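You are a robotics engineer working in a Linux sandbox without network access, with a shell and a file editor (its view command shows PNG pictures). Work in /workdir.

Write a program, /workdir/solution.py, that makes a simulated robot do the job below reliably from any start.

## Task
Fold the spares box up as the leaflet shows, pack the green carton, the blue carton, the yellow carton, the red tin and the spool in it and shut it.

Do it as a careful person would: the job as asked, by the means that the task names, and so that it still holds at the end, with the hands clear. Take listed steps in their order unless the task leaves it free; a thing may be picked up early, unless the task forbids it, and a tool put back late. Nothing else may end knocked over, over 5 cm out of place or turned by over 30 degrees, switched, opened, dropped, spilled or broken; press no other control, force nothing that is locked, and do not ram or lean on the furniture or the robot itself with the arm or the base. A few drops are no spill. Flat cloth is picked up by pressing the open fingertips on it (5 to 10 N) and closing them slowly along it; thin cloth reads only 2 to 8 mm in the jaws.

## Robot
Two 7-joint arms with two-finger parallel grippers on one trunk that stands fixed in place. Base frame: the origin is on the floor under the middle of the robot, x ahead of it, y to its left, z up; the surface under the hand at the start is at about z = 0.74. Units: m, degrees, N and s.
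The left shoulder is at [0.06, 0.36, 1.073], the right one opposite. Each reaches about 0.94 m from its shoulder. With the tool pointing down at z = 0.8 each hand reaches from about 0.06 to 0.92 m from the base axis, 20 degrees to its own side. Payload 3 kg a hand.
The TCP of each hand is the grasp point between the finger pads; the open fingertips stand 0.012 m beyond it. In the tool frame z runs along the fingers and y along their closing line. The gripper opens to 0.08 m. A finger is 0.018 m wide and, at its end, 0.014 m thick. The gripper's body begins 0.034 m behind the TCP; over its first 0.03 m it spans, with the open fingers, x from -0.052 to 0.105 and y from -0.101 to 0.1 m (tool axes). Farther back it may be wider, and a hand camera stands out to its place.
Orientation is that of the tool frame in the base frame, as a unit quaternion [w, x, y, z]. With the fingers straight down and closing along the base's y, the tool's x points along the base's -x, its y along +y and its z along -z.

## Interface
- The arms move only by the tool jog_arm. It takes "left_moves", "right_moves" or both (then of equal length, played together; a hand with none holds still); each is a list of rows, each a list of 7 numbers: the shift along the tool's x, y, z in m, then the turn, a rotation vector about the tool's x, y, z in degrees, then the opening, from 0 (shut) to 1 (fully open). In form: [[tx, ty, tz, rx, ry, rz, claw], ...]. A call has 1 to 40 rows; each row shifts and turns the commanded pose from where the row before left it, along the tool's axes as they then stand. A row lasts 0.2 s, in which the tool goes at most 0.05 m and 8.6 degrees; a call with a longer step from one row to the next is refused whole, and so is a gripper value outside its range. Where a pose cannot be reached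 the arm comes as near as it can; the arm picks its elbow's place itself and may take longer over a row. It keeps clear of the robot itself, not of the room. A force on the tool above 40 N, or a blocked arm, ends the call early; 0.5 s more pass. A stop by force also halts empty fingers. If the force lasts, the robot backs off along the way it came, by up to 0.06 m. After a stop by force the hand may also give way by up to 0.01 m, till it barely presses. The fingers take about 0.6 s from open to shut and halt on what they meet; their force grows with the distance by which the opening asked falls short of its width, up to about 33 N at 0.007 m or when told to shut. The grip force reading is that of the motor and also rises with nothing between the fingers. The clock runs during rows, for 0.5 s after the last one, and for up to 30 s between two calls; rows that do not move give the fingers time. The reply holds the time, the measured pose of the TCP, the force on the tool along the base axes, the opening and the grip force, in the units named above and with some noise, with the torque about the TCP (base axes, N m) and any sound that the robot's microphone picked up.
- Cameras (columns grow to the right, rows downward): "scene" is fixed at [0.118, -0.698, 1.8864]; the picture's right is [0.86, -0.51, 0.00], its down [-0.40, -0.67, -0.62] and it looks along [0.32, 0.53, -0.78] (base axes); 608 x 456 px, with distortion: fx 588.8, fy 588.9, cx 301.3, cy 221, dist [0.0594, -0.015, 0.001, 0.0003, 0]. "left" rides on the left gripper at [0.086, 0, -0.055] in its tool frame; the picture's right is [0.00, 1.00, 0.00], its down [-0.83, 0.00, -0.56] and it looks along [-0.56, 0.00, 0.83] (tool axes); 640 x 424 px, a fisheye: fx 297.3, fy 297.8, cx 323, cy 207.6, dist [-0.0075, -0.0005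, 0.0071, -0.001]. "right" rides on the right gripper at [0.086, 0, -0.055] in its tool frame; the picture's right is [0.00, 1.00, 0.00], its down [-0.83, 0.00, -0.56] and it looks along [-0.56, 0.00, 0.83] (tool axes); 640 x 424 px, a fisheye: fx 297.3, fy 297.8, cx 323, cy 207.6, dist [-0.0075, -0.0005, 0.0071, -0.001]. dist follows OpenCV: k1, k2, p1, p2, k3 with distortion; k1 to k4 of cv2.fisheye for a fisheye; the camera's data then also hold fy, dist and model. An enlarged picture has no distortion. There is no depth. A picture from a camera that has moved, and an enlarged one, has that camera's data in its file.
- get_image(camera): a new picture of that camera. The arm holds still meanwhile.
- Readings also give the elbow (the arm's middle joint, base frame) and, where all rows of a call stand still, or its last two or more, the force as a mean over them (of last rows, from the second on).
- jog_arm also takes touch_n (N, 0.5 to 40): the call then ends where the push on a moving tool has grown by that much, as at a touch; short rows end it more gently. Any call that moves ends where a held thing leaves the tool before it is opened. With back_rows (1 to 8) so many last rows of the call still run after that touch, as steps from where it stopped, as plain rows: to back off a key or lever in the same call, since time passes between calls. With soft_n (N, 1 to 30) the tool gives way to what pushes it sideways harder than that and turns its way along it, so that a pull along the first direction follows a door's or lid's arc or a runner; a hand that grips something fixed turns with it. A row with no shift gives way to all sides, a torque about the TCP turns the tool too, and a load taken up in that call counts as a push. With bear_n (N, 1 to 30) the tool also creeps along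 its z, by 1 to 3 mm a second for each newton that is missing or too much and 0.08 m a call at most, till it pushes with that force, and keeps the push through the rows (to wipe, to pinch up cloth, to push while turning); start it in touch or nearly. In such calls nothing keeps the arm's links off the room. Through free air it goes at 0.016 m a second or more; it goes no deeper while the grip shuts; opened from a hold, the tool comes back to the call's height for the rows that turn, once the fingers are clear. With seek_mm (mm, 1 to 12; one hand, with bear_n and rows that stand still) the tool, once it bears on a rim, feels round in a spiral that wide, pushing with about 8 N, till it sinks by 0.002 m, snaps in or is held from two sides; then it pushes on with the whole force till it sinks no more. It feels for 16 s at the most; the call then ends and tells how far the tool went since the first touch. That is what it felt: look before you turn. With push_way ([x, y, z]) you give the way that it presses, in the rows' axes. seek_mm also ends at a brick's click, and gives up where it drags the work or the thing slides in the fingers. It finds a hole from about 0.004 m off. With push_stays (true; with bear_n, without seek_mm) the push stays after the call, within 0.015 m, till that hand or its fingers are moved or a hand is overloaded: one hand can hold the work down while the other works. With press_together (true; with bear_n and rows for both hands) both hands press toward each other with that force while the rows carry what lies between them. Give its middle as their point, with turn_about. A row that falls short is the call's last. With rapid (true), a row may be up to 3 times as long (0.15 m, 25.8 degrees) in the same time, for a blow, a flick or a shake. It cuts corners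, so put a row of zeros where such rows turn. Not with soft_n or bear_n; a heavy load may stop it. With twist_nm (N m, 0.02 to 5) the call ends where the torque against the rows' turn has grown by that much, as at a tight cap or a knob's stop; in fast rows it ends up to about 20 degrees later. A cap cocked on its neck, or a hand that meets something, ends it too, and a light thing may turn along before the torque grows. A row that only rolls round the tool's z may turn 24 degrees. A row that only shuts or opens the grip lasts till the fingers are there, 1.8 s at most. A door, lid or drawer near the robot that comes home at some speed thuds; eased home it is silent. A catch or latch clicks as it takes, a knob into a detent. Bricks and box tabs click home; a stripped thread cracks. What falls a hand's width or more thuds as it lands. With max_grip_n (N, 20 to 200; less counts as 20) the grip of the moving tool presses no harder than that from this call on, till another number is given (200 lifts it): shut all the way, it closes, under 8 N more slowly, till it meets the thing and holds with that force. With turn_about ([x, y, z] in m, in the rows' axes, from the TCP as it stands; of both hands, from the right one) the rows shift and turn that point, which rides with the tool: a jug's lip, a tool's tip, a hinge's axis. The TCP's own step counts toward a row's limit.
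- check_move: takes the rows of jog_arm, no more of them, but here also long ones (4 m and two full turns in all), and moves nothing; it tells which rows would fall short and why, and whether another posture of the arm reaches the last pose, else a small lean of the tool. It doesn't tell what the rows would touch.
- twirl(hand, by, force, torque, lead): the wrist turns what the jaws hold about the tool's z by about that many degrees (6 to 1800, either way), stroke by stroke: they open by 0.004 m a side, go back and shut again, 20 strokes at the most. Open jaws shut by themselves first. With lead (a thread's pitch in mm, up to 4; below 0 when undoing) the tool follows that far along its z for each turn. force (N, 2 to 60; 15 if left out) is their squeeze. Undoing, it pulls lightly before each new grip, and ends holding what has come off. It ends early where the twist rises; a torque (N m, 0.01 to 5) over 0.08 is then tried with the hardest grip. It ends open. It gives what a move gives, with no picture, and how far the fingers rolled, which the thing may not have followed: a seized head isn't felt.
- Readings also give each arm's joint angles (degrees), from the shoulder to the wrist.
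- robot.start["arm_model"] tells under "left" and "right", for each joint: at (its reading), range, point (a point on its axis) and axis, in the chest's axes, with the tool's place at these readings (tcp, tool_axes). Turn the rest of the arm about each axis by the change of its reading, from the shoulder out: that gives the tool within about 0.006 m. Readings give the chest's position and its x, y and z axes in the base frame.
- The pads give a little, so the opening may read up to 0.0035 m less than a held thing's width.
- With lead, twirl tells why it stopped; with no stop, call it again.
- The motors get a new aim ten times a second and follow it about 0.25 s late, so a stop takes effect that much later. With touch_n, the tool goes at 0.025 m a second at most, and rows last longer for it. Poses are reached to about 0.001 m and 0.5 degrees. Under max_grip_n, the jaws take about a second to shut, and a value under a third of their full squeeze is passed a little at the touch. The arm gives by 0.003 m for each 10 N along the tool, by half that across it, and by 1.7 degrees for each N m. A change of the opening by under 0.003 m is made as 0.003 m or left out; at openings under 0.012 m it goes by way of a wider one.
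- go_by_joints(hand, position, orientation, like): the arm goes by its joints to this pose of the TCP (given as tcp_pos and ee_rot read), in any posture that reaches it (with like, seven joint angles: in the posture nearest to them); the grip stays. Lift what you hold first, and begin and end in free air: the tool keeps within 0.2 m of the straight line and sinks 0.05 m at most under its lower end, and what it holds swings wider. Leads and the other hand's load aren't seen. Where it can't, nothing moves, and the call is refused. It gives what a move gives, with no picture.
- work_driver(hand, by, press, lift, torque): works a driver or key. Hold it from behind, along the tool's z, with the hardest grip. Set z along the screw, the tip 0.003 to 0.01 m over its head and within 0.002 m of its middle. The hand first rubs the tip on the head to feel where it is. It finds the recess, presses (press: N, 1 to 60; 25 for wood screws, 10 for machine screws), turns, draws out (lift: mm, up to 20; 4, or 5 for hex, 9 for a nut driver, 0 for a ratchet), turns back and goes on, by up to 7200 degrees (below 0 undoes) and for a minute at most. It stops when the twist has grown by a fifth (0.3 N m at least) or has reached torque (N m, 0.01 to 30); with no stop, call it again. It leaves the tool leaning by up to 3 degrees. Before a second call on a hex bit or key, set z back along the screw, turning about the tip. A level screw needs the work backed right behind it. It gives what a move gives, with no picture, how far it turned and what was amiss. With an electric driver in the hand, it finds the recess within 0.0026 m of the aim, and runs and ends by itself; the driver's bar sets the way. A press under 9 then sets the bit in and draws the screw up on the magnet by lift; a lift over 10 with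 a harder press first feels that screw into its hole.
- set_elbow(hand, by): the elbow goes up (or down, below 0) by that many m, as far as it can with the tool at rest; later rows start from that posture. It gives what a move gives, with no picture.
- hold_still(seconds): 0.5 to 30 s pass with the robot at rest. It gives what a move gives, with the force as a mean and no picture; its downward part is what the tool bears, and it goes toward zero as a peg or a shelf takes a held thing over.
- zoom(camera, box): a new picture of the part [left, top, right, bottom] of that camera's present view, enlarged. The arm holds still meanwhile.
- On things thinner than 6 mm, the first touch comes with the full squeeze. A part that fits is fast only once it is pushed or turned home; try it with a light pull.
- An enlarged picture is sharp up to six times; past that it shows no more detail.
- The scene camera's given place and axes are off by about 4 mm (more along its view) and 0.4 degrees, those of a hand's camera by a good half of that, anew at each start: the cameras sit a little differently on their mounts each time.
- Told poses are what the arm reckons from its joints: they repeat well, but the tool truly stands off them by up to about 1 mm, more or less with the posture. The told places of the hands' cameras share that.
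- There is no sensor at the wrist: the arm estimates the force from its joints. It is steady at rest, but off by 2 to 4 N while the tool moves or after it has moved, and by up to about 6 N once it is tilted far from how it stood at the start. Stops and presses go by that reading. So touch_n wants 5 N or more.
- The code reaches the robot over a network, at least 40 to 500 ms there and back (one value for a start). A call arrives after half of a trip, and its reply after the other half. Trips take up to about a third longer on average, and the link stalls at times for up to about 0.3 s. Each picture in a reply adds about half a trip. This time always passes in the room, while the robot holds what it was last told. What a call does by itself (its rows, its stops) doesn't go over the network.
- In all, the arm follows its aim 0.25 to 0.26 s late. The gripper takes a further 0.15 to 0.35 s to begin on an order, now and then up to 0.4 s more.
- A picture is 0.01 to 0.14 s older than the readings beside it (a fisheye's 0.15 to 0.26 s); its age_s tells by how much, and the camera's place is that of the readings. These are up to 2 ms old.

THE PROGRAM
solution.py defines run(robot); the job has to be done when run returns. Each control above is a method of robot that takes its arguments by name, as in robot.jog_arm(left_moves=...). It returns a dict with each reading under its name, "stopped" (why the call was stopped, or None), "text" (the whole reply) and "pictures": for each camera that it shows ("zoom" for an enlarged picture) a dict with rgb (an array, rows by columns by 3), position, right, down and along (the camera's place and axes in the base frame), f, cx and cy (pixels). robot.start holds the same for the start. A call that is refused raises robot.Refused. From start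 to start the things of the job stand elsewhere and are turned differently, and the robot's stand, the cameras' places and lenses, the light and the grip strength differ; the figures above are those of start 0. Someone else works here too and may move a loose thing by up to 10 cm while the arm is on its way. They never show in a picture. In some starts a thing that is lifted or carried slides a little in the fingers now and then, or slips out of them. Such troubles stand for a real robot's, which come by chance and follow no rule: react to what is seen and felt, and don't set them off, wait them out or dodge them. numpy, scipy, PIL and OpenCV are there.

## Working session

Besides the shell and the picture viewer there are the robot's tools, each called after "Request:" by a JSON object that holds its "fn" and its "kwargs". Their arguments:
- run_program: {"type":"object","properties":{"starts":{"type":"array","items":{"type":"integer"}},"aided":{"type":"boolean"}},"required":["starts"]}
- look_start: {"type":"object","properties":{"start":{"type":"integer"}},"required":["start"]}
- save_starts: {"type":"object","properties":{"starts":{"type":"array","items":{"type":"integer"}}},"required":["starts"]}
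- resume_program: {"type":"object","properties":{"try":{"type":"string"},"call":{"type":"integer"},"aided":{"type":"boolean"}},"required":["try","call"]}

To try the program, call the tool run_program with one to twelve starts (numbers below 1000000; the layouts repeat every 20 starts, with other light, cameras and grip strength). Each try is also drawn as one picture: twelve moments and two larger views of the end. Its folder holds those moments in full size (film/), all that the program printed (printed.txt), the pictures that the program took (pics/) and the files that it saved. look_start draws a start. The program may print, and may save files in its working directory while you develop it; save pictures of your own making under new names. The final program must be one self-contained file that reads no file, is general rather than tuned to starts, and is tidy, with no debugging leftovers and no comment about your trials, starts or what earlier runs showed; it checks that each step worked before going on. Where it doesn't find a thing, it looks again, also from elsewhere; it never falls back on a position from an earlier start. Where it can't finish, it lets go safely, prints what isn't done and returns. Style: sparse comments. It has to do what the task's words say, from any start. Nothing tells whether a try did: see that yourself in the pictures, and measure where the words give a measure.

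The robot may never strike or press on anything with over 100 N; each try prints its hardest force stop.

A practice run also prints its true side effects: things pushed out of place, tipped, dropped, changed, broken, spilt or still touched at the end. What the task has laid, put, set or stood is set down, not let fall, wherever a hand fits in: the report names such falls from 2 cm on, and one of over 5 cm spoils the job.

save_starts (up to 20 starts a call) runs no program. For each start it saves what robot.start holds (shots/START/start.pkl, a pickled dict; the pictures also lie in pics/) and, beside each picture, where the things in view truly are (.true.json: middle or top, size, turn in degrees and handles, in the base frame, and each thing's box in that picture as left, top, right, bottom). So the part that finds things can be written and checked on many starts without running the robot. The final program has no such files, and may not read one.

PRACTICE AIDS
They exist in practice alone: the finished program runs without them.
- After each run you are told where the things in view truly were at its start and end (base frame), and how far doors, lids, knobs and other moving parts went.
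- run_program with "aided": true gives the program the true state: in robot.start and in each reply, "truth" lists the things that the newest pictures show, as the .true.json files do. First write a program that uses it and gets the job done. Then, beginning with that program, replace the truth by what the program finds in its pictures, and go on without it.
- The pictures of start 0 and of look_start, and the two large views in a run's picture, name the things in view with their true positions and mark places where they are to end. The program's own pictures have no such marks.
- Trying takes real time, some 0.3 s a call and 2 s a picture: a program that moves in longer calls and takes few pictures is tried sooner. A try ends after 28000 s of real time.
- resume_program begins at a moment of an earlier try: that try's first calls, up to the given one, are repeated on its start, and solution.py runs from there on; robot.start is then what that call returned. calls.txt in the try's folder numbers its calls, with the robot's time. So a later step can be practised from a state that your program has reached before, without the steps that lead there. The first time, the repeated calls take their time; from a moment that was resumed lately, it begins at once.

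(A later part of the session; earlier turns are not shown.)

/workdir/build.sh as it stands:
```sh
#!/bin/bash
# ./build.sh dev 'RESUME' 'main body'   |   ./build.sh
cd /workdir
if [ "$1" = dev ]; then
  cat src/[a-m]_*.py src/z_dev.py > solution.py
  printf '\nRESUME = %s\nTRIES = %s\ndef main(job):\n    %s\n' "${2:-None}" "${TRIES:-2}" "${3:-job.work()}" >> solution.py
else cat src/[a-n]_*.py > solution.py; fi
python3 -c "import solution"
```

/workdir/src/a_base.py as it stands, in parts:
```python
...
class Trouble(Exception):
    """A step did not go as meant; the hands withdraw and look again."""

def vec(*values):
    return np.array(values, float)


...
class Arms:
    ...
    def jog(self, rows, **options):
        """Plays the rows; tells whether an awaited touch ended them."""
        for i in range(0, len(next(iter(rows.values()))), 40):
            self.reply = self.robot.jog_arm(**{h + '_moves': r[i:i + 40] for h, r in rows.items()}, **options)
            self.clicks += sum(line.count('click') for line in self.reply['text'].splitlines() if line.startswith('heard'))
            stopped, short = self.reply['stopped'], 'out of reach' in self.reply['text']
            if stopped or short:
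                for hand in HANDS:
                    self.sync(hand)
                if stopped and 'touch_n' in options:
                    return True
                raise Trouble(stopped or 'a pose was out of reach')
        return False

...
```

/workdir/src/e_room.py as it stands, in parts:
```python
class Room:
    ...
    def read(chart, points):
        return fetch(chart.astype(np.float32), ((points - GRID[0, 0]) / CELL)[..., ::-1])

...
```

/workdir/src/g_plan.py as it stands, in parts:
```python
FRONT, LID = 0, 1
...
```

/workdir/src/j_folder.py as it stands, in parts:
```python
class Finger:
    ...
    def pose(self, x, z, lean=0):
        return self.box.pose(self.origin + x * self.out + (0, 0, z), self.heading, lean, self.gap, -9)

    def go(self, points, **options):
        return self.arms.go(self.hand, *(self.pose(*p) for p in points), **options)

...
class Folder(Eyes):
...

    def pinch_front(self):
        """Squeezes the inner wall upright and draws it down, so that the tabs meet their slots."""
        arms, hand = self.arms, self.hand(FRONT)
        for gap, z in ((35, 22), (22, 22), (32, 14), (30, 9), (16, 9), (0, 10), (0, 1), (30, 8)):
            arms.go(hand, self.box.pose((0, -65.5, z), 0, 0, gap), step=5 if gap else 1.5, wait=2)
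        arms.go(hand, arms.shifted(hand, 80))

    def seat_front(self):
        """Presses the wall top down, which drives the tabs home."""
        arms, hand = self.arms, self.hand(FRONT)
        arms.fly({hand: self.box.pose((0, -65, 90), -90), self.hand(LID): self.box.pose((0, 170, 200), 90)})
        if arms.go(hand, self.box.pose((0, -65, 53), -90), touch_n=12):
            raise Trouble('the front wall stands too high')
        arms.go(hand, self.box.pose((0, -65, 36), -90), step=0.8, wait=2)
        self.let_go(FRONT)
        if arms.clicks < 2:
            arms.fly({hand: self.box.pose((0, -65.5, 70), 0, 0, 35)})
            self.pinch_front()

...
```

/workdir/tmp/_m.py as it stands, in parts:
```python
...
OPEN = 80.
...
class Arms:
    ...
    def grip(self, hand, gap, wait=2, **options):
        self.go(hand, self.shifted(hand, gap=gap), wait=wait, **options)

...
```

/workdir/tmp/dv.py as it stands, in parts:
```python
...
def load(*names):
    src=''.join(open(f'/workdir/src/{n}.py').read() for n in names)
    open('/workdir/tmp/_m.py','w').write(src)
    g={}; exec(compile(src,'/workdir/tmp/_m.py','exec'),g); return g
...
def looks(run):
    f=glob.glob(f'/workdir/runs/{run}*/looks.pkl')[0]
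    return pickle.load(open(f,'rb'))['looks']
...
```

```bash
cd /workdir && cat src/g_plan.py src/h_eyes.py src/k_packer.py src/z_dev.py; cat tmp/tr.sh
```

```text
FRONT, LID = 0, 1
# For each stage the yaws that keep the arms apart, and its outermost poses: hand, fingertip, heading, lean.
STAGES = {
    'sides': ((142, 166), [(FRONT, (152, 0, 0), 0, 0), (LID, (-152, 0, 0), 180, 0), (LID, (-108, 0, 35), 180, 20),
                           (LID, (-50, 0, 3), 180, 20), (FRONT, (50, 0, 3), 0, 20)]),
    'ears': ((142, 190), [(FRONT, (132, -77, 8), 0, 14), (FRONT, (-132, -77, 8), 180, 14), (LID, (0, 145, 3), 90, 10),
                          (LID, (132, 77, 8), 0, 14), (LID, (-132, 77, 8), 180, 14), (FRONT, (0, -135, 3), -90, 10)]),
    'front': ((142, 190), [(FRONT, (0, -181, 0), -90, 0), (LID, (0, 180, 3), 90, 15)]),
    'wings': ((142, 160), [(FRONT, (139, 188, 0), 0, 0), (LID, (-139, 188, 0), 180, 0), (LID, (-112, 188, 25), 180, 20),
                           (FRONT, (80, 188, 3), 0, 20)]),
    'lid': ((146, 164), [(LID, (0, 292, 0), 90, 0), (LID, (0, 274, 10), 90, 22), (FRONT, (0, -60, 52), -90, 45),
                         (LID, (-44, -30, 15), 90, 0), (LID, (44, -30, 15), 90, 0), (FRONT, (-45, 35, 15), -90, 0)])}
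HAND_HULL = np.array([(x, s * y, z) for s in (1, -1) for x, y, z in
                      ((9, 54, 12), (-9, 54, 12), (9, 25, 12), (9, 65, -21), (20, 103, -34), (95, 16, -48), (112, 16, -66))], float)


def slack(hand, tcp, way):
    """How far the wrist is from both ends of its reach with the fingers pointing that way."""
    arm = tcp - 207 * way - SHOULDER[hand]
    across = arm - dot(arm, way)[..., None] * way
    stretch = np.linalg.norm(arm - 88 * across / np.linalg.norm(across, axis=-1, keepdims=True), axis=-1)
    return np.minimum(708 - stretch, np.linalg.norm(arm[..., :2], axis=-1) - 292)


def placed(points, places, mirror):
    """Points in the box's axes, for each of many places of the box."""
    x, y, z = np.moveaxis(points * vec(mirror, 1, 1), -1, 0)
    px, py, yaw = places.T[:, :, None]
    c, s = cos(yaw), sin(yaw)
    return np.stack([px + c * x - s * y, py + s * x + c * y, z + 0 * px], -1)


def box_rim(folds):
    panel, beyond, flat, _ = MARKS
    R, t = (np.array(part)[panel] for part in zip(*panel_frames(folds).values()))
    return (dot(R, flat[:, None]) + t)[beyond == NOTHING][::2]


def strain(room, stage, places, mirror, folds, spare=0):
    """How badly each place suits a stage; 0 where everything has room, support and reach."""
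    def short(margin):
        return np.maximum(spare - margin, 0) ** 2

    (low, high), poses = STAGES[stage]
    yaw = (places[:, 2] if mirror > 0 else 180 - places[:, 2]) % 360
    total = short(3 * np.minimum(yaw - low, high - yaw))
    total += short(room.clearance(placed(box_rim(folds), places, mirror)).min(1) - 4)
    for role, point, heading, lean in poses:
        tcp, R = hand_pose(vec(*point), heading, lean)[:3], attitude(heading, lean)
        points = placed(np.vstack([tcp, tcp + R[:, 2], tcp + HAND_HULL @ R.T]), places, mirror)
        total += short(room.clearance(points[:, 2:]).min(1) - 4)
        total += short(slack(HANDS[::mirror][role], points[:, 0], points[:, 1] - points[:, 0]))
        if point[2] <= CARD:
            total += short(room.support(points[:, 0]) - (25 if point[2] else 0))
    return total


def better_place(room, stages, box, folds):
    """A place for the first of the stages, mindful of the others, that the box can slide to in a line."""
    here = box.place[None]
    now = strain(room, stages[0], here, box.mirror, folds)[0]
    if now < 10:
        return None
    x, y, yaw = np.mgrid[80:300:7., -150:151:7., 143:190:3.].reshape(3, -1)
    places = np.stack([room.edge[0] + x, here[0, 1] + y, yaw if box.mirror > 0 else 180 - yaw], 1)
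    steps = places - here
    steps[:, 2] = wrap(steps[:, 2])
    need = strain(room, stages[0], places, box.mirror, folds)
    keep = np.argsort(need)[:4000]
    places, steps, need = places[keep], steps[keep], need[keep]
    cost = need + 0.03 * np.linalg.norm(steps * (1, 1, 3), axis=1) + 0.03 * strain(room, stages[0], places, box.mirror, folds, 20)
    for stage in stages[1:]:
        cost += np.minimum(0.2 * strain(room, stage, places, box.mirror, folds, 6), 20)
    rim = box_rim(folds)
    least = min(room.clearance(placed(rim, here, box.mirror)).min(), 4) - 1
    for share in np.linspace(0.1, 0.9, 9):
        cost += 20 * np.maximum(least - room.clearance(placed(rim, here + share * steps, box.mirror)).min(1), 0) ** 2
    best = np.argmin(cost)
    return Frame(here[0] + steps[best], box.mirror) if need[best] < 0.6 * now else None


EARS = ('near front ear', 'far front ear', 'near back ear', 'far back ear')
TABLE = np.stack(np.meshgrid(np.arange(240, 950, 2.5), np.arange(-720, 720, 2.5), indexing='ij'), -1)


class Eyes:
    """Keeps `box`, `folds` and `things` up to date from the hands' cameras."""

    def __init__(self, robot):
        self.robot, self.arms = robot, Arms(robot)
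        self.mounts = {hand: np.zeros(6) for hand in HANDS}
        self.folds, self.loose = dict.fromkeys(NAMES[1:], 0.), NAMES[1:]
        self.box = self.room = self.last_look = None
        self.table, self.things = {}, {}

    def hand(self, role):
        return HANDS[::self.box.mirror][role]

    def snap(self, hand):
        arms, other = self.arms, HANDS[1 - HANDS.index(hand)]
        view = View(hand, self.robot.get_image(camera=hand)['pictures'][hand], self.mounts[hand], arms.gap(hand))
        view.leave_out(arms.position(other), arms.rotation(other))
        return view

    def views_from(self, poses):
        for hand in poses:
            self.arms.untwist(hand)
        self.arms.fly(poses, wait=2)
        return [self.snap(hand) for hand in poses]

    def overview(self, x=370, y=190, z=380, turn=0):
        return self.views_from({hand: vec(x, s * y, z, 180 - s * turn, 0, OPEN) for hand, s in zip(HANDS, (1, -1))})

    def watch(self, heading, y=10, z=200):
        """Both hands look at the box, facing each other."""
        return self.views_from({self.hand(role): self.box.pose((*(0, y) + 125 * unit(h), z), h)
                                for role, h in ((FRONT, heading), (LID, heading + 180))})

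    def survey(self):
        """Finds the blank, the things and what is in the way, and fits the cameras' mounts."""
        for shift in (0, 50, -30):
            views = self.overview(540 + shift, 260, 340, 10) + self.overview(370 + shift)
            fit, box, _ = fit_box(views, likely_places(views[2:], Frame((560, 0, 180), 1), {}, 180, 330), {}, None, ())
            if fit > 0.12:
                break
        else:
            raise Trouble('the blank was not found')
        self.table = {view.hand: table_tones(*from_above(view)) for view in views[2:]}
        self.search_table(views, THINGS)
        self.room = Room(views, [place for place, _ in self.things.values()])
        self.box = Frame(box.place, 1 if cos(box.place[2]) < 0 else -1)
        self.box = calibrate(views + self.watch(-90), self.box, self.mounts)

    def search_table(self, views, names):
        for name in sorted(names, key=is_round):
            spots = [spot(view, name, TABLE, self.table[view.hand], self.others(name)) for view in views]
            self.things[name] = max(spots, key=lambda found: found[0])[1:]

    def others(self, name):
        return [place for other, (place, _) in self.things.items() if other != name]

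    def look(self, stance, moved=None):
        """Finds the box again, and how a panel that was moved now stands."""
        if self.last_look == (stance, self.arms.reply['t']):
            return
        lost = False
        for _ in range(5):
            views = self.overview() if lost else self.watch(*stance)
            fit, box, folds = fit_box(views, [self.box], self.folds, moved, self.loose)
            if fit < 0.3:
                guesses = [box] + likely_places(views, self.box, self.folds, 44, 150 + 100 * lost)
                fit, box, folds = fit_box(views, guesses, self.folds, moved, self.loose)
            settled = not lost and np.linalg.norm(box.origin - self.box.origin) < 35
            lost = fit < 0.22 - 0.07 * lost
            if not lost:
                self.box = box
                if settled:
                    self.last_look = stance, self.arms.reply['t']
                    return self.folds.update(folds)
        raise Trouble('the box was not found')

    def confirm(self, hand, allowed=8, panels=NAMES):
        """Makes sure from where a hand is that the box has stayed in place."""
        self.arms.go(hand, self.arms.pose[hand], wait=1)
        views = [self.snap(hand)]
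        box = refine(views, search_place(views, self.box, self.folds, panels), self.folds, (), panels)[0]
        shift = np.linalg.norm((box.place - self.box.place) * (1, 1, 2))
        if shift > allowed or agreement(views, box, self.folds, panels) < 0.15:
            raise Trouble('the box is not where it was')
        return box


ACROSS = {'blue carton': 38, 'yellow carton': -42, 'red tin': 39, 'spool': -42, 'green carton': -4}
GRIP_Z, OVER_WALLS = 23., 78.


def grip_width(name, size):
    return size[1] if name == 'green carton' else size[0]


def spare_room(pose, points):
    """How far the points keep from the fingers and from the body, camera and wrist above them."""
    local, half = (points - pose[:3]) @ attitude(*pose[3:5]), pose[5] / 2
    local[:, 1] = abs(local[:, 1])
    parts = (((-9, half, -34), (9, half + 14, 12)), ((-9, half, -34), (9, half + 25, -12)),
             ((-20, 0, -300), (20, 103, -34)), ((-52, 0, -300), (112, 30, -44)))
    return min(np.maximum(low - local, local - high).max(1).min() for low, high in parts)


class Packer(Folder):
    """The hand work on the things."""

    def slot(self, name):
        """Cartons and round things make two rows, with the long carton between them."""
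        row = self.box.mirror * (-1 if is_round(name) else 1)
        depth = self.things[name][1][1]
        return vec(ACROSS[name], 2.5 + row * (2 if name == 'green carton' else 52.5 - depth / 2), 0)

    def lid_top(self):
        return box_rim(self.folds)[:, 2].max()

    def grasp(self, name, hand):
        """The grasp that leaves the hand most room."""
        (x, y, yaw), size = self.things[name]
        rings = [place[:2] + unit(np.arange(0, 360, 30)) * 22 for place in self.others(name)]
        points = np.vstack([self.box.world(box_rim(self.folds)), lifted(np.vstack(rings), 28)])
        easy = vec(x, y, 0, self.box.heading(90 if hand == self.hand(LID) else -90))

        def cost(pose):
            hull = pose[:3] + HAND_HULL @ attitude(*pose[3:5]).T
            room = min(spare_room(pose, points), self.room.clearance(hull[hull[:, 2] > 40]).min(), 15)
            turn = wrist_turn(hand, pose)
            return 0.02 * abs(turn - wrist_turn(hand, easy)) - room + max(abs(turn) - 135, 0)

        headings = np.arange(0, 360, 15) if is_round(name) else yaw + vec(0, 180) + 90 * (name != 'green carton')
        return min((vec(x, y, GRIP_Z, heading, 0, min(OPEN, grip_width(name, size) + spare))
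                    for heading in headings for spare in (26, 12)), key=cost)

    def find(self, name, hand):
        """Looks closely at a thing; where it is gone, looks round from higher up."""
        for attempt in range(6):
            place, pose = self.things[name][0], self.grasp(name, hand)
            by_lid = np.linalg.norm(self.box.local(vec(*place[:2], 0)) - (0, 150, 0)) < 230
            hover = vec(*place[:2] - 35 * unit(pose[3]), max(120, (self.lid_top() + 20) * by_lid), pose[3], 0, OPEN)
            self.arms.fly({hand: hover}, self.lid_top() + 35, wait=2)
            score, found, size = spot(self.snap(hand), name, square(place, 130, 2), self.table[hand], self.others(name))
            if score > 0.3:
                self.things[name] = found, size
                if np.linalg.norm(found[:2] - place[:2]) < 30:
                    return
                continue
            hover[2] = 300
            views = self.views_from({hand: hover}) if attempt < 1 else self.overview(540, 260, 340, 10) + self.overview()
            self.search_table(views, [name])
            self.arms.park(HANDS[1 - HANDS.index(hand)])
        raise Trouble(f'the {name} was not found')

    def holds(self, hand):
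        return self.arms.gap(hand) > 15 > self.arms.pose[hand][5]

    def pick(self, name, hand):
        arms, pose = self.arms, self.grasp(name, hand)
        arms.go(hand, pose + (0, 0, arms.pose[hand][2] - GRIP_Z, 0, 0, 0), pose + (0, 0, 45, 0, 0, 0), unwind=True)
        if arms.go(hand, pose, touch_n=8):
            raise Trouble(f'the fingers met something beside the {name}')
        arms.grip(hand, 0, wait=3)
        if abs(arms.gap(hand) + 1.5 - grip_width(name, self.things[name][1])) > 5:
            arms.grip(hand, pose[5])
            raise Trouble(f'the {name} was missed')

    def way_in(self, hand, goal):
        """Low poses from the thing's place to the goal, passing beside the raised lid."""
        start = self.arms.shifted(hand, OVER_WALLS - GRIP_Z)
        x, y, _ = self.box.local(start[:3])
        if y < 90:
            return [start, goal]
        start[2] = height = self.lid_top() + (45 if x > -125 and y < 260 else -18)
        beside = [self.box.pose((-145, ahead, height - 12), 90, 0, 0) for ahead in (min(y, 270), 80)]
        over = self.box.pose((-100, self.box.local(goal[:3])[1], OVER_WALLS - 12), 90, 0, 0)
        return [start, *(vec(*pose[:3], *goal[3:]) for pose in (*beside, over)), goal]

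    def set_down(self, hand, pose, width):
        """Lowers the load till it stands, and lets go of it."""
        arms = self.arms
        arms.go(hand, vec(*pose[:2], GRIP_Z - 2.5, *pose[3:]), touch_n=6)
        if arms.position(hand)[2] > GRIP_Z + 14:
            raise Trouble('the load met something on its way down')
        arms.grip(hand, width + 4)
        arms.go(hand, arms.shifted(hand, 45), step=15)

    def stow(self, name, hand):
        arms, width = self.arms, grip_width(name, self.things[name][1])
        heading = 90 if hand == self.hand(LID) else -90

        def above_slot():
            return self.box.pose(self.slot(name) + (0, 0, OVER_WALLS - 12), heading, 0, 0)

        self.pick(name, hand)
        way = self.way_in(hand, above_slot())
        try:
            arms.go(hand, way[0], step=15)
            arms.go(hand, *way[1:], step=25, unwind=True)
            self.confirm(hand)
            self.set_down(hand, above_slot(), width)
        except Trouble:
            arms.go(hand, arms.pose[hand], wait=3)
            if self.holds(hand):
                arms.go(hand, arms.shifted(hand, max(0, OVER_WALLS - arms.pose[hand][2])), *way[-2::-1], step=25, unwind=True)
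                self.set_down(hand, way[0], width)
            raise
        finally:
            self.things[name] = vec(*arms.position(hand)[:2], arms.pose[hand][3] + 90 * (name != 'green carton')), self.things[name][1]

    def is_packed(self, name):
        x, y, _ = self.box.local(vec(*self.things[name][0][:2], 0)) - self.slot(name)
        return np.hypot(x, y) < 9


import pickle, sys, os, copy
TRUE = {'front': 'front wall', 'top': 'wall top', 'inner': 'inner wall', 'back': 'back wall', 'lid': 'lid', 'flap': 'lid flap'}
def true_name(n, m):
    if n in TRUE: return 'spares box ' + TRUE[n]
    side, part = n.split(' ', 1)
    return 'spares box ' + ('right ' if (side == 'near') == (m > 0) else 'left ') + ('lid wing' if part == 'wing' else part)
def abbr(n): return ''.join(w[0] for w in n.split()) if ' ' in n else n[:3]

def joints(r): return [[round(a) for a in v] for k, v in r.items() if 'joint angles' in k]

class Spy:
    def __init__(self, robot):
        self.robot, self.start, self.calls, self.T, self.job = robot, robot.start, RESUME[1] if RESUME else 0, {}, None
        self.Refused = robot.Refused
        self.log = open('trace.txt', 'w'); self.last = {}; self.eat(robot.start)
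    def eat(self, r):
        self.T.update({t['name']: t for t in r.get('truth', [])}); self.r = r
    def truth(self):
        b = self.T['spares box']; m = self.job.box.mirror
        return Frame((b['centre'][0] * 1000, b['centre'][1] * 1000, b['yaw']), m), {n: self.T.get(true_name(n, m), {}).get('now', self.job.folds[n]) for n in NAMES[1:]}
    def __getattr__(self, name):
        def call(**kw):
            r = getattr(self.robot, name)(**kw); self.calls += 1; self.eat(r)
            f, who = sys._getframe(1), []
            while f and len(who) < 2:
                if f.f_code.co_name not in ('jog', 'follow', 'go', 'snap', '<listcomp>', 'views_from', 'grip', '<lambda>'): who.append(f'{f.f_code.co_name}:{f.f_lineno}')
                f = f.f_back
            s = f"{self.calls} t{r.get('t', 0):.0f} {name[:3]} {'<'.join(who)}"; box = self.job and self.job.box
            if box and name == 'jog_arm':
                for h in HANDS:
                    if h + '_moves' in kw:
                        p = np.array(r[h + '_tcp_pos']) * 1000 + BASE; F = np.array(r.get(h + '_mean force', r[h + '_contact_force']))
                        s += f" {h[0]}{np.round(box.local(p), 1).tolist()} e{np.round((p - self.job.arms.aim[h][0]) @ box.axes, 1).tolist()} F{np.round(F @ box.axes).astype(int).tolist()} g{r[h + '_finger_gap'] * 1000:.0f}"
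                if self.T:
                    tb, tf = self.truth()
                    s += ' |' + ''.join(f' {abbr(n)}={a:.0f}' for n, a in tf.items() if abs(a - self.last.get(n, 0)) > 1.5)
                    self.last.update({n: a for n, a in tf.items() if abs(a - self.last.get(n, 0)) > 1.5})
                    d = box.local(tb.origin); s += f" box[{d[0]:.0f},{d[1]:.0f},{wrap(tb.place[2] - box.place[2]):.0f}]" + (f" tilt{self.T['spares box']['tilt']}" if self.T['spares box']['tilt'] else '')
            if r.get('stopped'): s += ' STOP ' + str(r['stopped'])[:150]
            for l in r['text'].split('\n'):
                if 'reach' in l or 'sound' in l.lower() or 'click' in l or 'thud' in l: s += ' // ' + l[:200]
            if 'reach' in s or 'watch' in s and name == 'jog_arm' or name == 'go_by_joints': s += ' Q' + str(joints(r))
            print(s.replace(', ', ','), file=self.log, flush=True)
            return r
        return call

class Dev(Job):
    looks = []
    def note(self, *a): print('   #', *a, file=self.robot.log, flush=True)
    def snap(self, hand):
        v = Job.snap(self, hand); self.shots.append(v); return v
    def record(self, tag, was):
        a = self.arms; tb, tf = self.robot.truth() if self.robot.T and self.box else (None, None)
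        self.looks.append(dict(tag=tag, call=self.robot.calls, pics=[(v.hand, v.picture) for v in self.shots[-2:]], mounts=copy.deepcopy(self.mounts),
                               hands={h: (a.position(h), a.rotation(h), a.gap(h)) for h in HANDS}, table=self.table,
                               place=tb and tb.place, folds=tf, mirror=self.box and self.box.mirror, was=was, got=(self.box.place, dict(self.folds)),
                               things=dict(self.things), T={k: v for k, v in self.robot.T.items() if 'now' not in v}))
        return tb, tf
    def look(self, stance, moved=None):
        was = self.box.place, dict(self.folds); self.shots = []
        try: Job.look(self, stance, moved)
        finally:
            if self.shots:
                tb, tf = self.record(('look', stance, moved), was)
                msg = f'look {len(self.shots)} fit {agreement(self.shots[-2:], self.box, self.folds):.2f} ' + ' '.join(f'{abbr(n)}={a:.0f}' for n, a in self.folds.items() if abs(a - was[1][n]) > 3)
                if tb:
                    e = self.box.place - tb.place; e[2] = wrap(e[2]); bad = [f'{abbr(n)}={self.folds[n]:.0f}/{tf[n]:.0f}' for n in tf if abs(tf[n] - self.folds[n]) > 14]
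                    msg += f' err {e.round(1)} {bad}'
                    if bad or abs(e).max() > 3.5: print(self.robot.calls, msg)
                self.note(msg)
        self.mark()
    def confirm(self, hand, *a):
        was = self.box.place, dict(self.folds); self.shots = []
        try:
            box = Job.confirm(self, hand, *a); self.note(f'confirm {agreement(self.shots, box, self.folds, *a[1:]):.2f}', box.local(self.box.origin).round(1)); return box
        finally: self.record(('confirm', *a), was)
    def find(self, name, hand):
        was = self.things[name]; self.shots = []
        try: Job.find(self, name, hand)
        finally:
            self.record(('find', name), was); t = self.robot.T.get(name); p = self.things[name][0]
            msg = f"find {name} {len(self.shots)} score {spot(self.shots[-1], name, square(p, 60, 2), self.table[hand])[0]:.2f} local {self.box.local(vec(*p[:2], 0)).round()}"
            if t: msg += f" err {(p[:2] - np.array(t['centre'][:2]) * 1000).round(1)} {wrap(p[2] - t['yaw'], 180):.0f}"
            self.note(msg)
        self.mark()
    def mark(self):
        self.states[self.robot.calls] = copy.deepcopy({k: v for k, v in self.__dict__.items() if k not in ('robot', 'arms', 'states', 'room', 'box', 'shots')} | {'place': self.box.place, 'mirror': self.box.mirror, 'arms_': (self.arms.aim, self.arms.pose, self.arms.clicks)})
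    def step(self, what, stance, panel, done, act, tries=4):
        count = [0]
        def act2():
            count[0] += 1; self.note(what)
            if count[0] > 1: print(self.robot.calls, 'again:', what, {abbr(n): round(self.folds[n]) for n in family(panel)})
            act()
        Job.step(self, what, stance, panel, done, act2, min(tries, TRIES))
    def slide(self, goal):
        self.note('slide', self.box.place.round(), goal.place.round()); Job.slide(self, goal)
    def withdraw(self):
        print('  at call', self.robot.calls); Job.withdraw(self)

def run(robot):
    spy = Spy(robot); job = spy.job = Dev(spy); job.states = {}; job.shots = []
    try:
        if RESUME:
            S = pickle.load(open(f'/workdir/runs/{RESUME[0]}/looks.pkl', 'rb')); st = S['states'][RESUME[1]]
            job.room = Room.__new__(Room); job.room.__dict__.update(S['room'])
            job.box = Frame(st.pop('place'), st.pop('mirror')); job.arms.aim, job.arms.pose, job.arms.clicks = (*st.pop('arms_'), 0)[:3]; job.__dict__.update(st)
        else:
            job.survey()
        main(job); print('DONE', spy.calls)
    except Trouble as t:
        print('GAVE UP', t)
    except Exception as e:
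        import traceback; print('CRASH', repr(e), [(f.name, f.lineno) for f in traceback.extract_tb(e.__traceback__)][-4:])
    finally:
        pickle.dump(dict(looks=job.looks, states=job.states, room=job.room and job.room.__dict__), open('looks.pkl', 'wb'))
#!/bin/bash
# tr.sh run from to
awk -v a=$2 -v b=$3 '{if ($1!="#") n=$1} n>=a && n<=b' /workdir/runs/$1*/trace.txt | grep -v ' get ' | sed 's/ jog / /; s/<[a-z_0-9]*:[0-9]*//; s/ t[0-9]* / /; s/; the commanded pose.*//; s/(the readings.*//; s/the force on the tool //' | cut -c1-${4:-210}
```

```bash
cd /workdir && ls runs | tail -15; tmp/tr.sh 070_start46 210 250; echo ------; tmp/tr.sh 063_start45 212 252; python3 - <<'E'
import pickle
S=pickle.load(open('/workdir/runs/070_start46/looks.pkl','rb'))
print(list(S['states']))
E
```

```text
059_start44
060_start43
061_start43
062_start42
062_start44
062_start45
063_start42
063_start45
064_start45
065_start45
066_start45
067_start45
068_start45
069_start46
070_start46
210 let_go:988 r[-0.2,8.0,79.6] e[-0.1,-0.1,-0.2] F[-1,1,0] g80 | box[-0,1,-0]
211 fly:147 l[-1.0,-115.5,211.9] e[-1.0,-0.5,-0.1] F[-1,-1,1] g80 r[-1.1,135.2,211.0] e[-1.1,0.2,-1.0] F[0,1,1] g80 | box[-0,1,-0] Q[[-28,29,60,115,-31,54,-60],[-44,2,69,137,-3,42,-46]]
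   # look 2 fit 0.45 fro=35 top=7 inn=4 err [ 0.3 -0.   0.2] []
   # roll the front wall
214 fly:147 l[-1.2,-150.6,182.3] e[-1.2,-0.6,0.3] F[-2,0,0] g44 r[-0.8,174.0,91.0] e[-0.8,-0.4,-0.9] F[0,0,0] g80 | box[0,0,-0]
215 hold:977 r[-0.5,174.3,19.7] e[-0.5,-0.2,-1.2] F[1,1,-1] g80 | box[0,0,-0]
216 hold:979 r[-0.2,174.1,16.9] e[-0.2,-0.3,1.0] F[2,0,4] g80 | box[0,0,-0]
217 press:176 r[-0.2,174.1,16.6] e[-0.2,-0.3,0.7] F[7,2,20] g80 | box[0,0,-0]
218 confirm:869 l[-1.2,-150.4,182.1] e[-1.2,-0.4,0.1] F[-2,0,0] g44 | box[0,0,-0]
   # confirm 0.29 [-0.4  0.4  0. ]
220 fly:147 l[-0.8,-194.5,142.3] e[-0.8,-0.5,0.3] F[-2,0,1] g44 | box[0,0,-0]
221 roll_front:1081 l[-1.0,-194.1,57.6] e[-1.0,-0.1,0.9] F[-1,-2,0] g44 | box[0,0,-0]
222 roll_front:1082 l[-1.5,-80.5,82.7] e[-1.5,0.5,2.7] F[0,0,8] g44 | fro=91 top=30 inn=17 nfe=93 ffe=93 box[0,0,-0]
223 roll_front:1083 l[-1.8,-74.8,60.6] e[-1.8,1.2,4.6] F[0,0,10] g44 | fro=84 top=70 inn=26 nfe=90 ffe=90 box[0,0,-0]
224 roll_front:1084 l[-0.7,-157.3,88.0] e[-0.7,-0.3,0.0] F[-1,0,0] g44 | fro=45 top=33 inn=10 ffe=84 box[0,0,-0]
225 roll_front:1085 l[-1.2,-66.6,43.0] e[-1.2,0.7,4.4] F[1,1,12] g44 | fro=90 top=98 inn=29 nfe=92 ffe=92 box[0,0,-0]
226 release:184 r[-0.3,174.5,28.0] e[-0.0,0.4,-8.6] F[0,1,-1] g80 | inn=31 box[0,0,-0]
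227 let_go:988 r[0.1,174.3,83.0] e[0.4,-0.2,0.0] F[1,1,-1] g80 | ns=90 nfe=90 fs=90 ffe=90 box[0,0,-0]
228 pinch_front:1095 l[-2.0,-64.5,36.9] e[-2.0,1.0,2.9] F[-1,0,7] g36 | inn=37 box[1,-4,-0]
229 pinch_front:1095 l[-2.0,-66.0,36.0] e[-2.0,-0.5,2.0] F[-2,-1,6] g23 | inn=46 box[0,-7,-0]
230 pinch_front:1095 l[-1.6,-64.5,27.9] e[-1.6,1.0,1.9] F[1,0,6] g32 | box[0,-7,-0]
231 pinch_front:1095 l[-1.2,-65.3,22.6] e[-1.2,0.2,1.6] F[0,0,6] g30 | inn=50 box[0,-9,-0]
232 pinch_front:1095 l[-1.7,-65.6,22.5] e[-1.7,-0.1,1.5] F[-1,-1,5] g20 | top=85 inn=78 ns=89 box[1,-4,-0]
233 pinch_front:1095 l[-1.2,-65.4,22.8] e[-1.2,0.1,0.8] F[-1,-2,4] g10 | top=70 inn=108 fs=88 box[1,0,-0]
234 pinch_front:1095 l[-1.7,-65.3,22.4] e[-1.7,0.2,9.4] F[4,-2,21] g9 | top=72 box[-0,1,-0]
235 pinch_front:1095 l[-0.8,-65.7,20.5] e[-0.8,-0.2,0.5] F[-2,0,2] g30 | fro=87 top=70 inn=80 box[1,-9,-0]
236 pinch_front:1096 l[-1.0,-66.0,99.9] e[-1.0,-0.5,-0.1] F[-1,-1,0] g30 | top=68 box[0,-10,-0] tilt5
237 fly:147 l[-2.0,-115.9,212.0] e[-2.0,-0.9,0.0] F[-2,1,0] g80 r[0.3,135.0,211.8] e[0.3,0.0,-0.2] F[-1,-1,0] g80 | fro=51 top=56 inn=59 ns=84 nfe=84 ffe=84 box[8,-36,-12] // heard: thud Q[[-27,29,59,115,-30,54
240 fly:147 r[-107.5,451.0,270.0] e[-0.6,0.4,0.0] F[0,1,0] g80 | fs=84 box[-0,-0,-0]
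241 go_ untwist:158 Q[[-27,28,59,115,-30,54,-60],[-17,-28,6,156,4,51,-86]]
242 fly:147 l[-1.2,-115.8,211.6] e[-1.2,-0.8,-0.4] F[-2,1,1] g80 r[-0.7,134.4,213.6] e[-0.7,-0.6,1.6] F[-1,1,-1] g80 | box[-0,-0,-0] Q[[-30,32,59,112,-33,56,-74],[-3,1,34,136,0,43,-29]]
   # look 4 fit 0.50 fro=50 top=68 inn=53 ns=85 fs=85 err [-0.1  0.6  0. ] []
   # roll the front wall
245 fly:147 l[-1.4,-151.7,181.6] e[-1.4,-1.7,-0.4] F[-1,-1,0] g44 r[-0.6,174.1,92.9] e[-0.6,-0.3,1.0] F[0,1,0] g80 | box[-0,0,-0]
246 hold:977 r[0.2,173.6,21.7] e[0.2,-0.8,0.8] F[0,2,0] g80 | box[-0,0,-0]
247 hold:979 r[-0.1,173.6,17.0] e[-0.1,-0.9,1.1] F[0,2,2] g80 | box[-0,0,-0]
248 press:176 r[-0.1,173.6,16.6] e[-0.1,-0.9,0.7] F[3,5,19] g80 | box[-0,0,-0]
249 confirm:869 l[-0.8,-151.2,181.8] e[-0.8,-1.2,-0.2] F[-1,-1,-1] g44 | box[-0,0,-0]
   # confirm 0.39 [0.1 0.  0. ]
------
212 fly:147 l[0.2,-115.6,210.6] e[0.2,-0.6,-1.4] F[1,0,1] g80 r[-0.5,134.7,211.8] e[-0.5,-0.3,-0.2] F[1,-1,1] g80 | box[0,0,0]
215 fly:147 l[0.2,-150.1,181.3] e[0.2,-0.1,-0.7] F[-1,-1,2] g44 r[-0.7,174.3,91.2] e[-0.7,-0.1,-0.7] F[0,0,1] g80 | box[0,0,0]
216 hold:806 r[-0.3,174.6,20.6] e[-0.3,0.1,-0.3] F[0,0,2] g80 | box[0,0,0]
217 hold:808 r[-0.4,174.7,17.2] e[-0.4,0.3,1.3] F[2,1,7] g80 | box[0,0,0]
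218 press:162 r[-0.5,174.7,16.9] e[-0.5,0.3,1.0] F[5,4,20] g80 | box[0,0,0]
219 confirm:1165 l[0.4,-150.2,181.4] e[0.4,-0.2,-0.6] F[-1,-1,2] g44 | box[0,0,0]
221 fly:147 l[0.0,-194.5,140.6] e[0.0,-0.5,-1.4] F[0,0,1] g44 | box[0,0,0]
222 roll_front:910 l[-0.0,-194.4,51.4] e[-0.0,-0.4,-1.3] F[1,0,0] g44 | box[0,0,0]
223 roll_front:911 l[-0.7,-81.8,81.4] e[-0.7,-0.8,1.4] F[1,-1,10] g44 | fro=90 top=30 inn=19 nfe=93 ffe=93 box[0,0,0]
224 roll_front:912 l[-1.0,-76.0,59.0] e[-1.0,0.0,3.0] F[2,1,13] g44 | fro=84 top=69 inn=31 nfe=90 ffe=90 box[0,0,0]
225 roll_front:913 l[-0.1,-157.6,87.2] e[-0.1,-0.6,-0.8] F[0,2,1] g44 | fro=45 top=33 inn=13 ffe=83 box[0,0,0]
226 roll_front:914 l[-0.6,-67.0,39.8] e[-0.6,0.3,1.2] F[-2,0,9] g44 | fro=90 top=98 inn=36 nfe=92 ffe=92 box[0,0,0]
227 release:170 r[-0.5,174.8,29.1] e[-0.0,0.1,-7.8] F[1,0,0] g80 | box[0,0,0]
228 let_go:817 r[0.1,175.0,83.9] e[0.7,0.2,-0.2] F[0,-1,-2] g80 | ns=90 nfe=90 fs=90 ffe=90 box[0,-1,0]
229 pinch_front:923 l[-0.9,-66.3,33.6] e[-0.9,-0.8,-0.4] F[0,1,7] g35 | box[0,-10,0]
230 pinch_front:923 l[-0.9,-66.5,33.6] e[-0.9,-1.0,-0.4] F[0,-1,6] g24 | inn=48 box[0,-8,0]
231 pinch_front:923 l[-1.0,-65.6,25.0] e[-1.0,-0.1,-1.0] F[1,1,5] g32 | inn=46 box[0,-11,0]
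232 pinch_front:923 l[-1.0,-66.7,19.8] e[-1.0,-1.2,-1.2] F[-1,-1,3] g31 | inn=50 box[1,-12,0]
233 pinch_front:923 l[-0.9,-66.6,20.6] e[-0.9,-1.1,-0.4] F[-1,-1,3] g20 | top=85 inn=80 ns=89 fs=89 box[0,-5,0] tilt1
234 pinch_front:923 l[-0.1,-66.7,20.2] e[-0.1,-1.2,-1.8] F[0,-1,3] g9 | top=71 inn=109 box[1,-1,0]
235 pinch_front:923 l[-1.0,-66.6,18.9] e[-1.0,-1.1,5.9] F[4,-1,18] g9 | box[0,0,0]
236 pinch_front:923 l[-0.4,-66.2,18.6] e[-0.4,-0.7,-1.4] F[0,-1,0] g30 | top=76 inn=103 box[0,-1,0]
237 pinch_front:924 l[-0.1,-66.3,98.7] e[-0.1,-0.8,-1.3] F[-1,-1,1] g30 | box[0,-1,0]
238 fly:147 l[-0.2,-116.2,210.9] e[-0.2,-1.2,-1.1] F[0,1,1] g80 r[0.2,134.7,211.8] e[0.2,-0.3,-0.2] F[-1,-1,0] g80 | box[0,-1,0]
241 fly:147 l[-0.4,-116.4,211.0] e[-0.4,-1.4,-1.0] F[1,0,1] g80 r[-0.2,134.5,211.8] e[-0.2,-0.5,-0.2] F[-1,-1,-1] g80 | box[0,0,0]
244 fly:147 l[-0.3,-66.2,99.7] e[-0.3,-1.2,-2.3] F[0,0,2] g80 r[-0.0,170.0,211.8] e[-0.0,-0.0,-0.2] F[-1,-2,0] g80 | box[0,0,0]
245 seat_front:930 l[-0.9,-65.9,63.3] e[-0.9,-0.9,-1.7] F[0,-1,4] g80 | box[0,0,0]
246 seat_front:932 l[-1.0,-65.8,57.6] e[-1.0,-0.8,9.6] F[8,0,34] g80 | top=90 inn=89 box[0,0,0] // heard: click,click
247 release:170 l[-0.9,-66.4,65.5] e[-0.9,-1.4,-2.5] F[-1,0,1] g80 | box[-1,-0,0]
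248 let_go:817 l[-0.3,-66.4,120.4] e[0.5,0.0,-0.1] F[1,1,0] g80 | box[-1,-0,0]
249 fly:147 l[0.6,-114.0,212.0] e[0.6,1.0,0.0] F[0,1,0] g80 r[0.3,135.2,212.4] e[0.3,0.2,0.4] F[1,-1,0] g80 | box[-1,-0,0]
252 fly:147 r[-109.2,455.7,270.1] e[0.7,-0.0,0.1] F[1,0,0] g80 | box[0,0,0]
[93, 103, 124, 144, 164, 184, 213, 244, 273]
```

```bash
cd /workdir && cp -r src old/src_ctx5 && python3 - <<'E'
import re
p='src/j_folder.py'; s=open(p).read()
a=s.index('    def pinch_front(self):'); b=s.index('    def seat_front(self):')
s=s[:a]+'''    def pinch_front(self):
        """Squeezes the inner wall upright and guides it while the hand's heel drives the tabs into their slots."""
        arms, hand = self.arms, self.hand(FRONT)

        def at(gap, z, lean=0):
            return self.box.pose((0, -65.5, z), 0, lean, gap, -9)

        for gap, z in ((35, 22), (22, 22), (32, 14), (30, 9), (16, 9), (0, 10), (10.5, 10)):
            arms.go(hand, at(gap, z), step=5, wait=3)
        for z, lean in ((11, -10), (12, -15), (13, -20), (11, -20), (9, -20), (7, -20), (5, -20), (3, -20), (1, -20), (-1, -20)):
            arms.go(hand, at(10.5, z, lean), step=0.8, turn=3, wait=2)
        arms.go(hand, at(10.5, 12, -20), step=3)
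        arms.grip(hand, OPEN, wait=3)
        arms.go(hand, at(OPEN, 80))

'''+s[b:]
open(p,'w').write(s)
E
./build.sh dev '("070_start46",213)' 'job.roll_front(); job.look((-90,), "front")'
```

```text
(no output)
```

Request:
{"fn": "resume_program", "kwargs": {"try": "070_start46", "call": 213, "aided": true}}

```text
start 46: the program ran to its end; ended at 434 s after 16 calls; force stops 1, the hardest at 40 N; side effects: spares front is still touched; spares inner is still touched; picture: runs/071_start46/film.png
truly, at the start (base frame, m): spares box middle [0.597, -0.031, 0.741], turned 148.0 degrees; green carton middle [0.631, 0.254, 0.757], turned -99.0 degrees; spares box inside top [0.596, -0.033, 0.743], turned 148.0 degrees; blue carton middle [0.553, 0.267, 0.757], turned -99.0 degrees; yellow carton middle [0.479, 0.279, 0.756], turned -99.0 degrees; red tin middle [0.619, -0.475, 0.755], turned 101.0 degrees; spool middle [0.717, -0.455, 0.756], turned 101.0 degrees; spares box right front ear middle [0.551, 0.107, 0.741], turned to -0.0 degrees (shut 90.0, open 0.0); grey spares tray middle [0.557, 0.266, 0.747], turned -99.0 degrees; spares box inner wall middle [0.672, 0.088, 0.741], turned to -0.0 degrees (shut 90.0, open 0.0); spares box wall top middle [0.659, 0.067, 0.741], turned to -0.0 degrees (shut 90.0, open 0.0); spares box front wall middle [0.645, 0.046, 0.741], turned to -0.0 degrees (shut 90.0, open 0.0); spares box left lid wing middle [0.59, -0.238, 0.741], turned to 0.0 degrees (shut 90.0, open 0.0); spares box right side middle [0.501, 0.029, 0.741], turned to 0.0 degrees (shut 90.0, open 0.0); spares box left back ear middle [0.646, -0.167, 0.741], turned to 0.0 degrees (shut 90.0, open 0.0); black spares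 tray middle [0.668, -0.465, 0.747], turned 101.0 degrees
truly, at the end (base frame, m): spares box middle [0.544, -0.019, 0.741], turned 162.0 degrees; green carton middle [0.631, 0.254, 0.757], turned -99.0 degrees; spares box inside top [0.544, -0.02, 0.743], turned 162.0 degrees; blue carton middle [0.553, 0.267, 0.757], turned -99.0 degrees; yellow carton middle [0.479, 0.279, 0.756], turned -99.0 degrees; red tin middle [0.619, -0.475, 0.755], turned 101.0 degrees; spool middle [0.717, -0.455, 0.756], turned 101.0 degrees; spares box wall top middle [0.564, 0.045, 0.784], turned to 97.4 degrees (shut 90.0, open 0.0); spares box inner wall middle [0.56, 0.03, 0.766], turned to 49.4 degrees (shut 90.0, open 0.0); spares box front wall middle [0.565, 0.048, 0.763], turned to 89.1 degrees (shut 90.0, open 0.0); spares box right front ear middle [0.503, 0.064, 0.763], turned to 89.5 degrees (shut 90.0, open 0.0); spares box left front ear middle [0.626, 0.025, 0.763], turned to 89.5 degrees (shut 90.0, open 0.0); spares box lid middle [0.491, -0.187, 0.742], turned to -0.0 degrees (shut 90.0, open 0.0); spares box right side middle [0.457, 0.009, 0.763], turned to 90.1 degrees (shut 90.0, open 0.0); spares box left side middle [0.632, -0.046, 0.763], turned to 90.1 degrees (shut 90.0, open 0.0); spares box lid flap middle [0.467, -0.264, 0.742], turned to 0.1 degrees (shut 90.0, open 0.0)
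truly, parts that move: spares box right front ear turns from 90 (shut) to 0 (open) degrees: -0 at the start, -12.9 to 159 on the way, 89.5 at the end; spares box inner wall turns from 90 (shut) to 0 (open) degrees: -0 at the start, -0 to 49.4 on the way, 49.4 at the end; spares box wall top turns from 90 (shut) to 0 (open) degrees: -0 at the start, -0.3 to 97.9 on the way, 97.4 at the end; spares box front wall turns from 90 (shut) to 0 (open) degrees: -0 at the start, -0.1 to 90.9 on the way, 89.1 at the end; spares box left lid wing turns from 90 (shut) to 0 (open) degrees: 0 at the start, 0 to 0.2 on the way, 0.2 at the end; spares box right side turns from 90 (shut) to 0 (open) degrees: 0 at the start, 0 to 91.2 on the way, 90.1 at the end; spares box left back ear turns from 90 (shut) to 0 (open) degrees: 0 at the start, -11.2 to 158.8 on the way, 84.8 at the end; spares box left side turns from 90 (shut) to 0 (open) degrees: 83.2 at the start, 73.9 to 91.7 on the way, 90.1 at the end
GAVE UP stopped in row 4 (left hand): the held thing left the tool; the commanded pose is now the measured one
```

```bash
cd /workdir && tmp/tr.sh 071_start46 222 250 260
```

```text
222 roll_front:1082 l[-1.8,-80.0,83.2] e[-1.8,1.0,3.2] F[-1,-1,7] g44 | fro=91 top=30 inn=17 nfe=93 ffe=93 box[0,0,-0]
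223 roll_front:1083 l[-1.9,-74.8,60.0] e[-1.9,1.2,4.0] F[1,0,8] g44 | fro=83 top=76 inn=21 nfe=89 ffe=89 box[0,0,-0]
224 roll_front:1084 l[-0.9,-157.7,88.5] e[-0.9,-0.7,0.5] F[-1,1,0] g44 | fro=45 top=36 inn=8 box[0,0,-0]
225 roll_front:1085 l[-1.3,-66.6,42.9] e[-1.3,0.7,4.3] F[0,-1,11] g44 | fro=88 top=98 inn=30 box[0,0,-0]
226 release:184 r[-0.4,174.2,28.9] e[0.3,0.5,-7.7] F[0,1,-1] g80 | box[0,0,-0]
227 let_go:988 r[0.0,174.7,83.4] e[0.4,0.6,-0.5] F[1,1,-1] g80 | inn=32 ns=90 fs=90 box[1,-1,-0]
228 pinch_front:1099 l[6.4,-64.6,36.9] e[-2.6,0.9,2.9] F[-4,1,6] g35 | inn=35 box[5,-7,1]
229 pinch_front:1099 l[7.0,-64.9,36.3] e[-2.0,0.6,2.3] F[-2,0,6] g23 | inn=49 box[6,-4,-0] STOP stopped in row 4 (left hand): the held thing left the tool
```

```bash
cd /workdir && python3 - <<'E'
p='src/a_base.py'; s=open(p).read()
s=s.replace('''def vec(*values):''','''class Slip(Trouble):
    """What the fingers held has left them."""


def vec(*values):''',1)
s=s.replace('''                raise Trouble(stopped or 'a pose was out of reach')''','''                raise (Slip if 'held thing' in (stopped or '') else Trouble)(stopped or 'a pose was out of reach')''')
s=s.replace('''                if stopped and 'touch_n' in options:''','''                if stopped and 'touch_n' in options and 'held thing' not in stopped:''')
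open(p,'w').write(s)
p='src/j_folder.py'; s=open(p).read()
s=s.replace("return self.box.pose((0, -65.5, z), 0, lean, gap, -9)","return self.box.pose((-9, -65.5, z), 0, lean, gap, -9)")
s=s.replace('''            arms.go(hand, at(gap, z), step=5, wait=3)
''','''            with suppress(Slip):
                arms.go(hand, at(gap, z), step=5, wait=2)
''')
s=s.replace('''            arms.go(hand, at(10.5, z, lean), step=0.8, turn=3, wait=2)
''','''            with suppress(Slip):
                arms.go(hand, at(10.5, z, lean), step=0.8, turn=3, wait=2)
''')
open(p,'w').write(s)
E
./build.sh dev '("070_start46",213)' 'job.roll_front(); job.look((-90,), "front")'
```

```text
(no output)
```

Request:
{"fn": "resume_program", "kwargs": {"try": "070_start46", "call": 213, "aided": true}}

```text
start 46: the program ran to its end; ended at 466 s after 37 calls; force stops 0; side effects: none; picture: runs/072_start46/film.png
truly, at the start (base frame, m): spares box middle [0.597, -0.031, 0.741], turned 148.0 degrees; green carton middle [0.631, 0.254, 0.757], turned -99.0 degrees; spares box inside top [0.596, -0.033, 0.743], turned 148.0 degrees; blue carton middle [0.553, 0.267, 0.757], turned -99.0 degrees; yellow carton middle [0.479, 0.279, 0.756], turned -99.0 degrees; red tin middle [0.619, -0.475, 0.755], turned 101.0 degrees; spool middle [0.717, -0.455, 0.756], turned 101.0 degrees; spares box right front ear middle [0.551, 0.107, 0.741], turned to -0.0 degrees (shut 90.0, open 0.0); grey spares tray middle [0.557, 0.266, 0.747], turned -99.0 degrees; spares box inner wall middle [0.672, 0.088, 0.741], turned to -0.0 degrees (shut 90.0, open 0.0); spares box wall top middle [0.659, 0.067, 0.741], turned to -0.0 degrees (shut 90.0, open 0.0); spares box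 front wall middle [0.645, 0.046, 0.741], turned to -0.0 degrees (shut 90.0, open 0.0); spares box left lid wing middle [0.59, -0.238, 0.741], turned to 0.0 degrees (shut 90.0, open 0.0); spares box right side middle [0.501, 0.029, 0.741], turned to 0.0 degrees (shut 90.0, open 0.0); spares box left back ear middle [0.646, -0.167, 0.741], turned to 0.0 degrees (shut 90.0, open 0.0); black spares tray middle [0.668, -0.465, 0.747], turned 101.0 degrees
truly, at the end (base frame, m): spares box middle [0.548, -0.024, 0.741], turned 162.0 degrees; green carton middle [0.631, 0.254, 0.757], turned -99.0 degrees; spares box inside top [0.548, -0.026, 0.743], turned 162.0 degrees; blue carton middle [0.553, 0.267, 0.757], turned -99.0 degrees; yellow carton middle [0.479, 0.279, 0.756], turned -99.0 degrees; red tin middle [0.619, -0.475, 0.755], turned 101.0 degrees; spool middle [0.717, -0.455, 0.756], turned 101.0 degrees; spares box wall top middle [0.569, 0.039, 0.786], turned to 70.7 degrees (shut 90.0, open 0.0); spares box inner wall middle [0.567, 0.034, 0.766], turned to 105.8 degrees (shut 90.0, open 0.0); spares box front wall middle [0.57, 0.042, 0.763], turned to 89.5 degrees (shut 90.0, open 0.0); spares box left front ear middle [0.631, 0.019, 0.764], turned to 89.5 degrees (shut 90.0, open 0.0); spares box left back ear middle [0.592, -0.11, 0.764], turned to 84.4 degrees (shut 90.0, open 0.0); spares box right back ear middle [0.463, -0.069, 0.764], turned to 83.0 degrees (shut 90.0, open 0.0); spares box lid middle [0.495, -0.192, 0.742], turned to 0.0 degrees (shut 90.0, open 0.0); spares box back wall middle [0.521, -0.111, 0.741], turned to -0.0 degrees (shut 90.0, open 0.0); spares box left lid wing middle [0.592, -0.226, 0.742], turned to 0.6 degrees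 (shut 90.0, open 0.0)
truly, parts that move: spares box right front ear turns from 90 (shut) to 0 (open) degrees: -0 at the start, -0 to 93.2 on the way, 89.5 at the end; spares box inner wall turns from 90 (shut) to 0 (open) degrees: -0 at the start, -0 to 105.8 on the way, 105.8 at the end; spares box wall top turns from 90 (shut) to 0 (open) degrees: -0 at the start, -0 to 98.1 on the way, 70.7 at the end; spares box front wall turns from 90 (shut) to 0 (open) degrees: -0 at the start, -0 to 90.9 on the way, 89.5 at the end; spares box left lid wing turns from 90 (shut) to 0 (open) degrees: 0 at the start, 0 to 0.6 on the way, 0.6 at the end; spares box right side turns from 90 (shut) to 0 (open) degrees: 0 at the start, 0 to 90.1 on the way, 88.1 at the end; spares box left back ear turns from 90 (shut) to 0 (open) degrees: 0 at the start, 0 to 84.8 on the way, 84.4 at the end; spares box left front ear turns from 90 (shut) to 0 (open) degrees: 83.9 at the start, 83.9 to 93.3 on the way, 89.5 at the end
DONE 250
```

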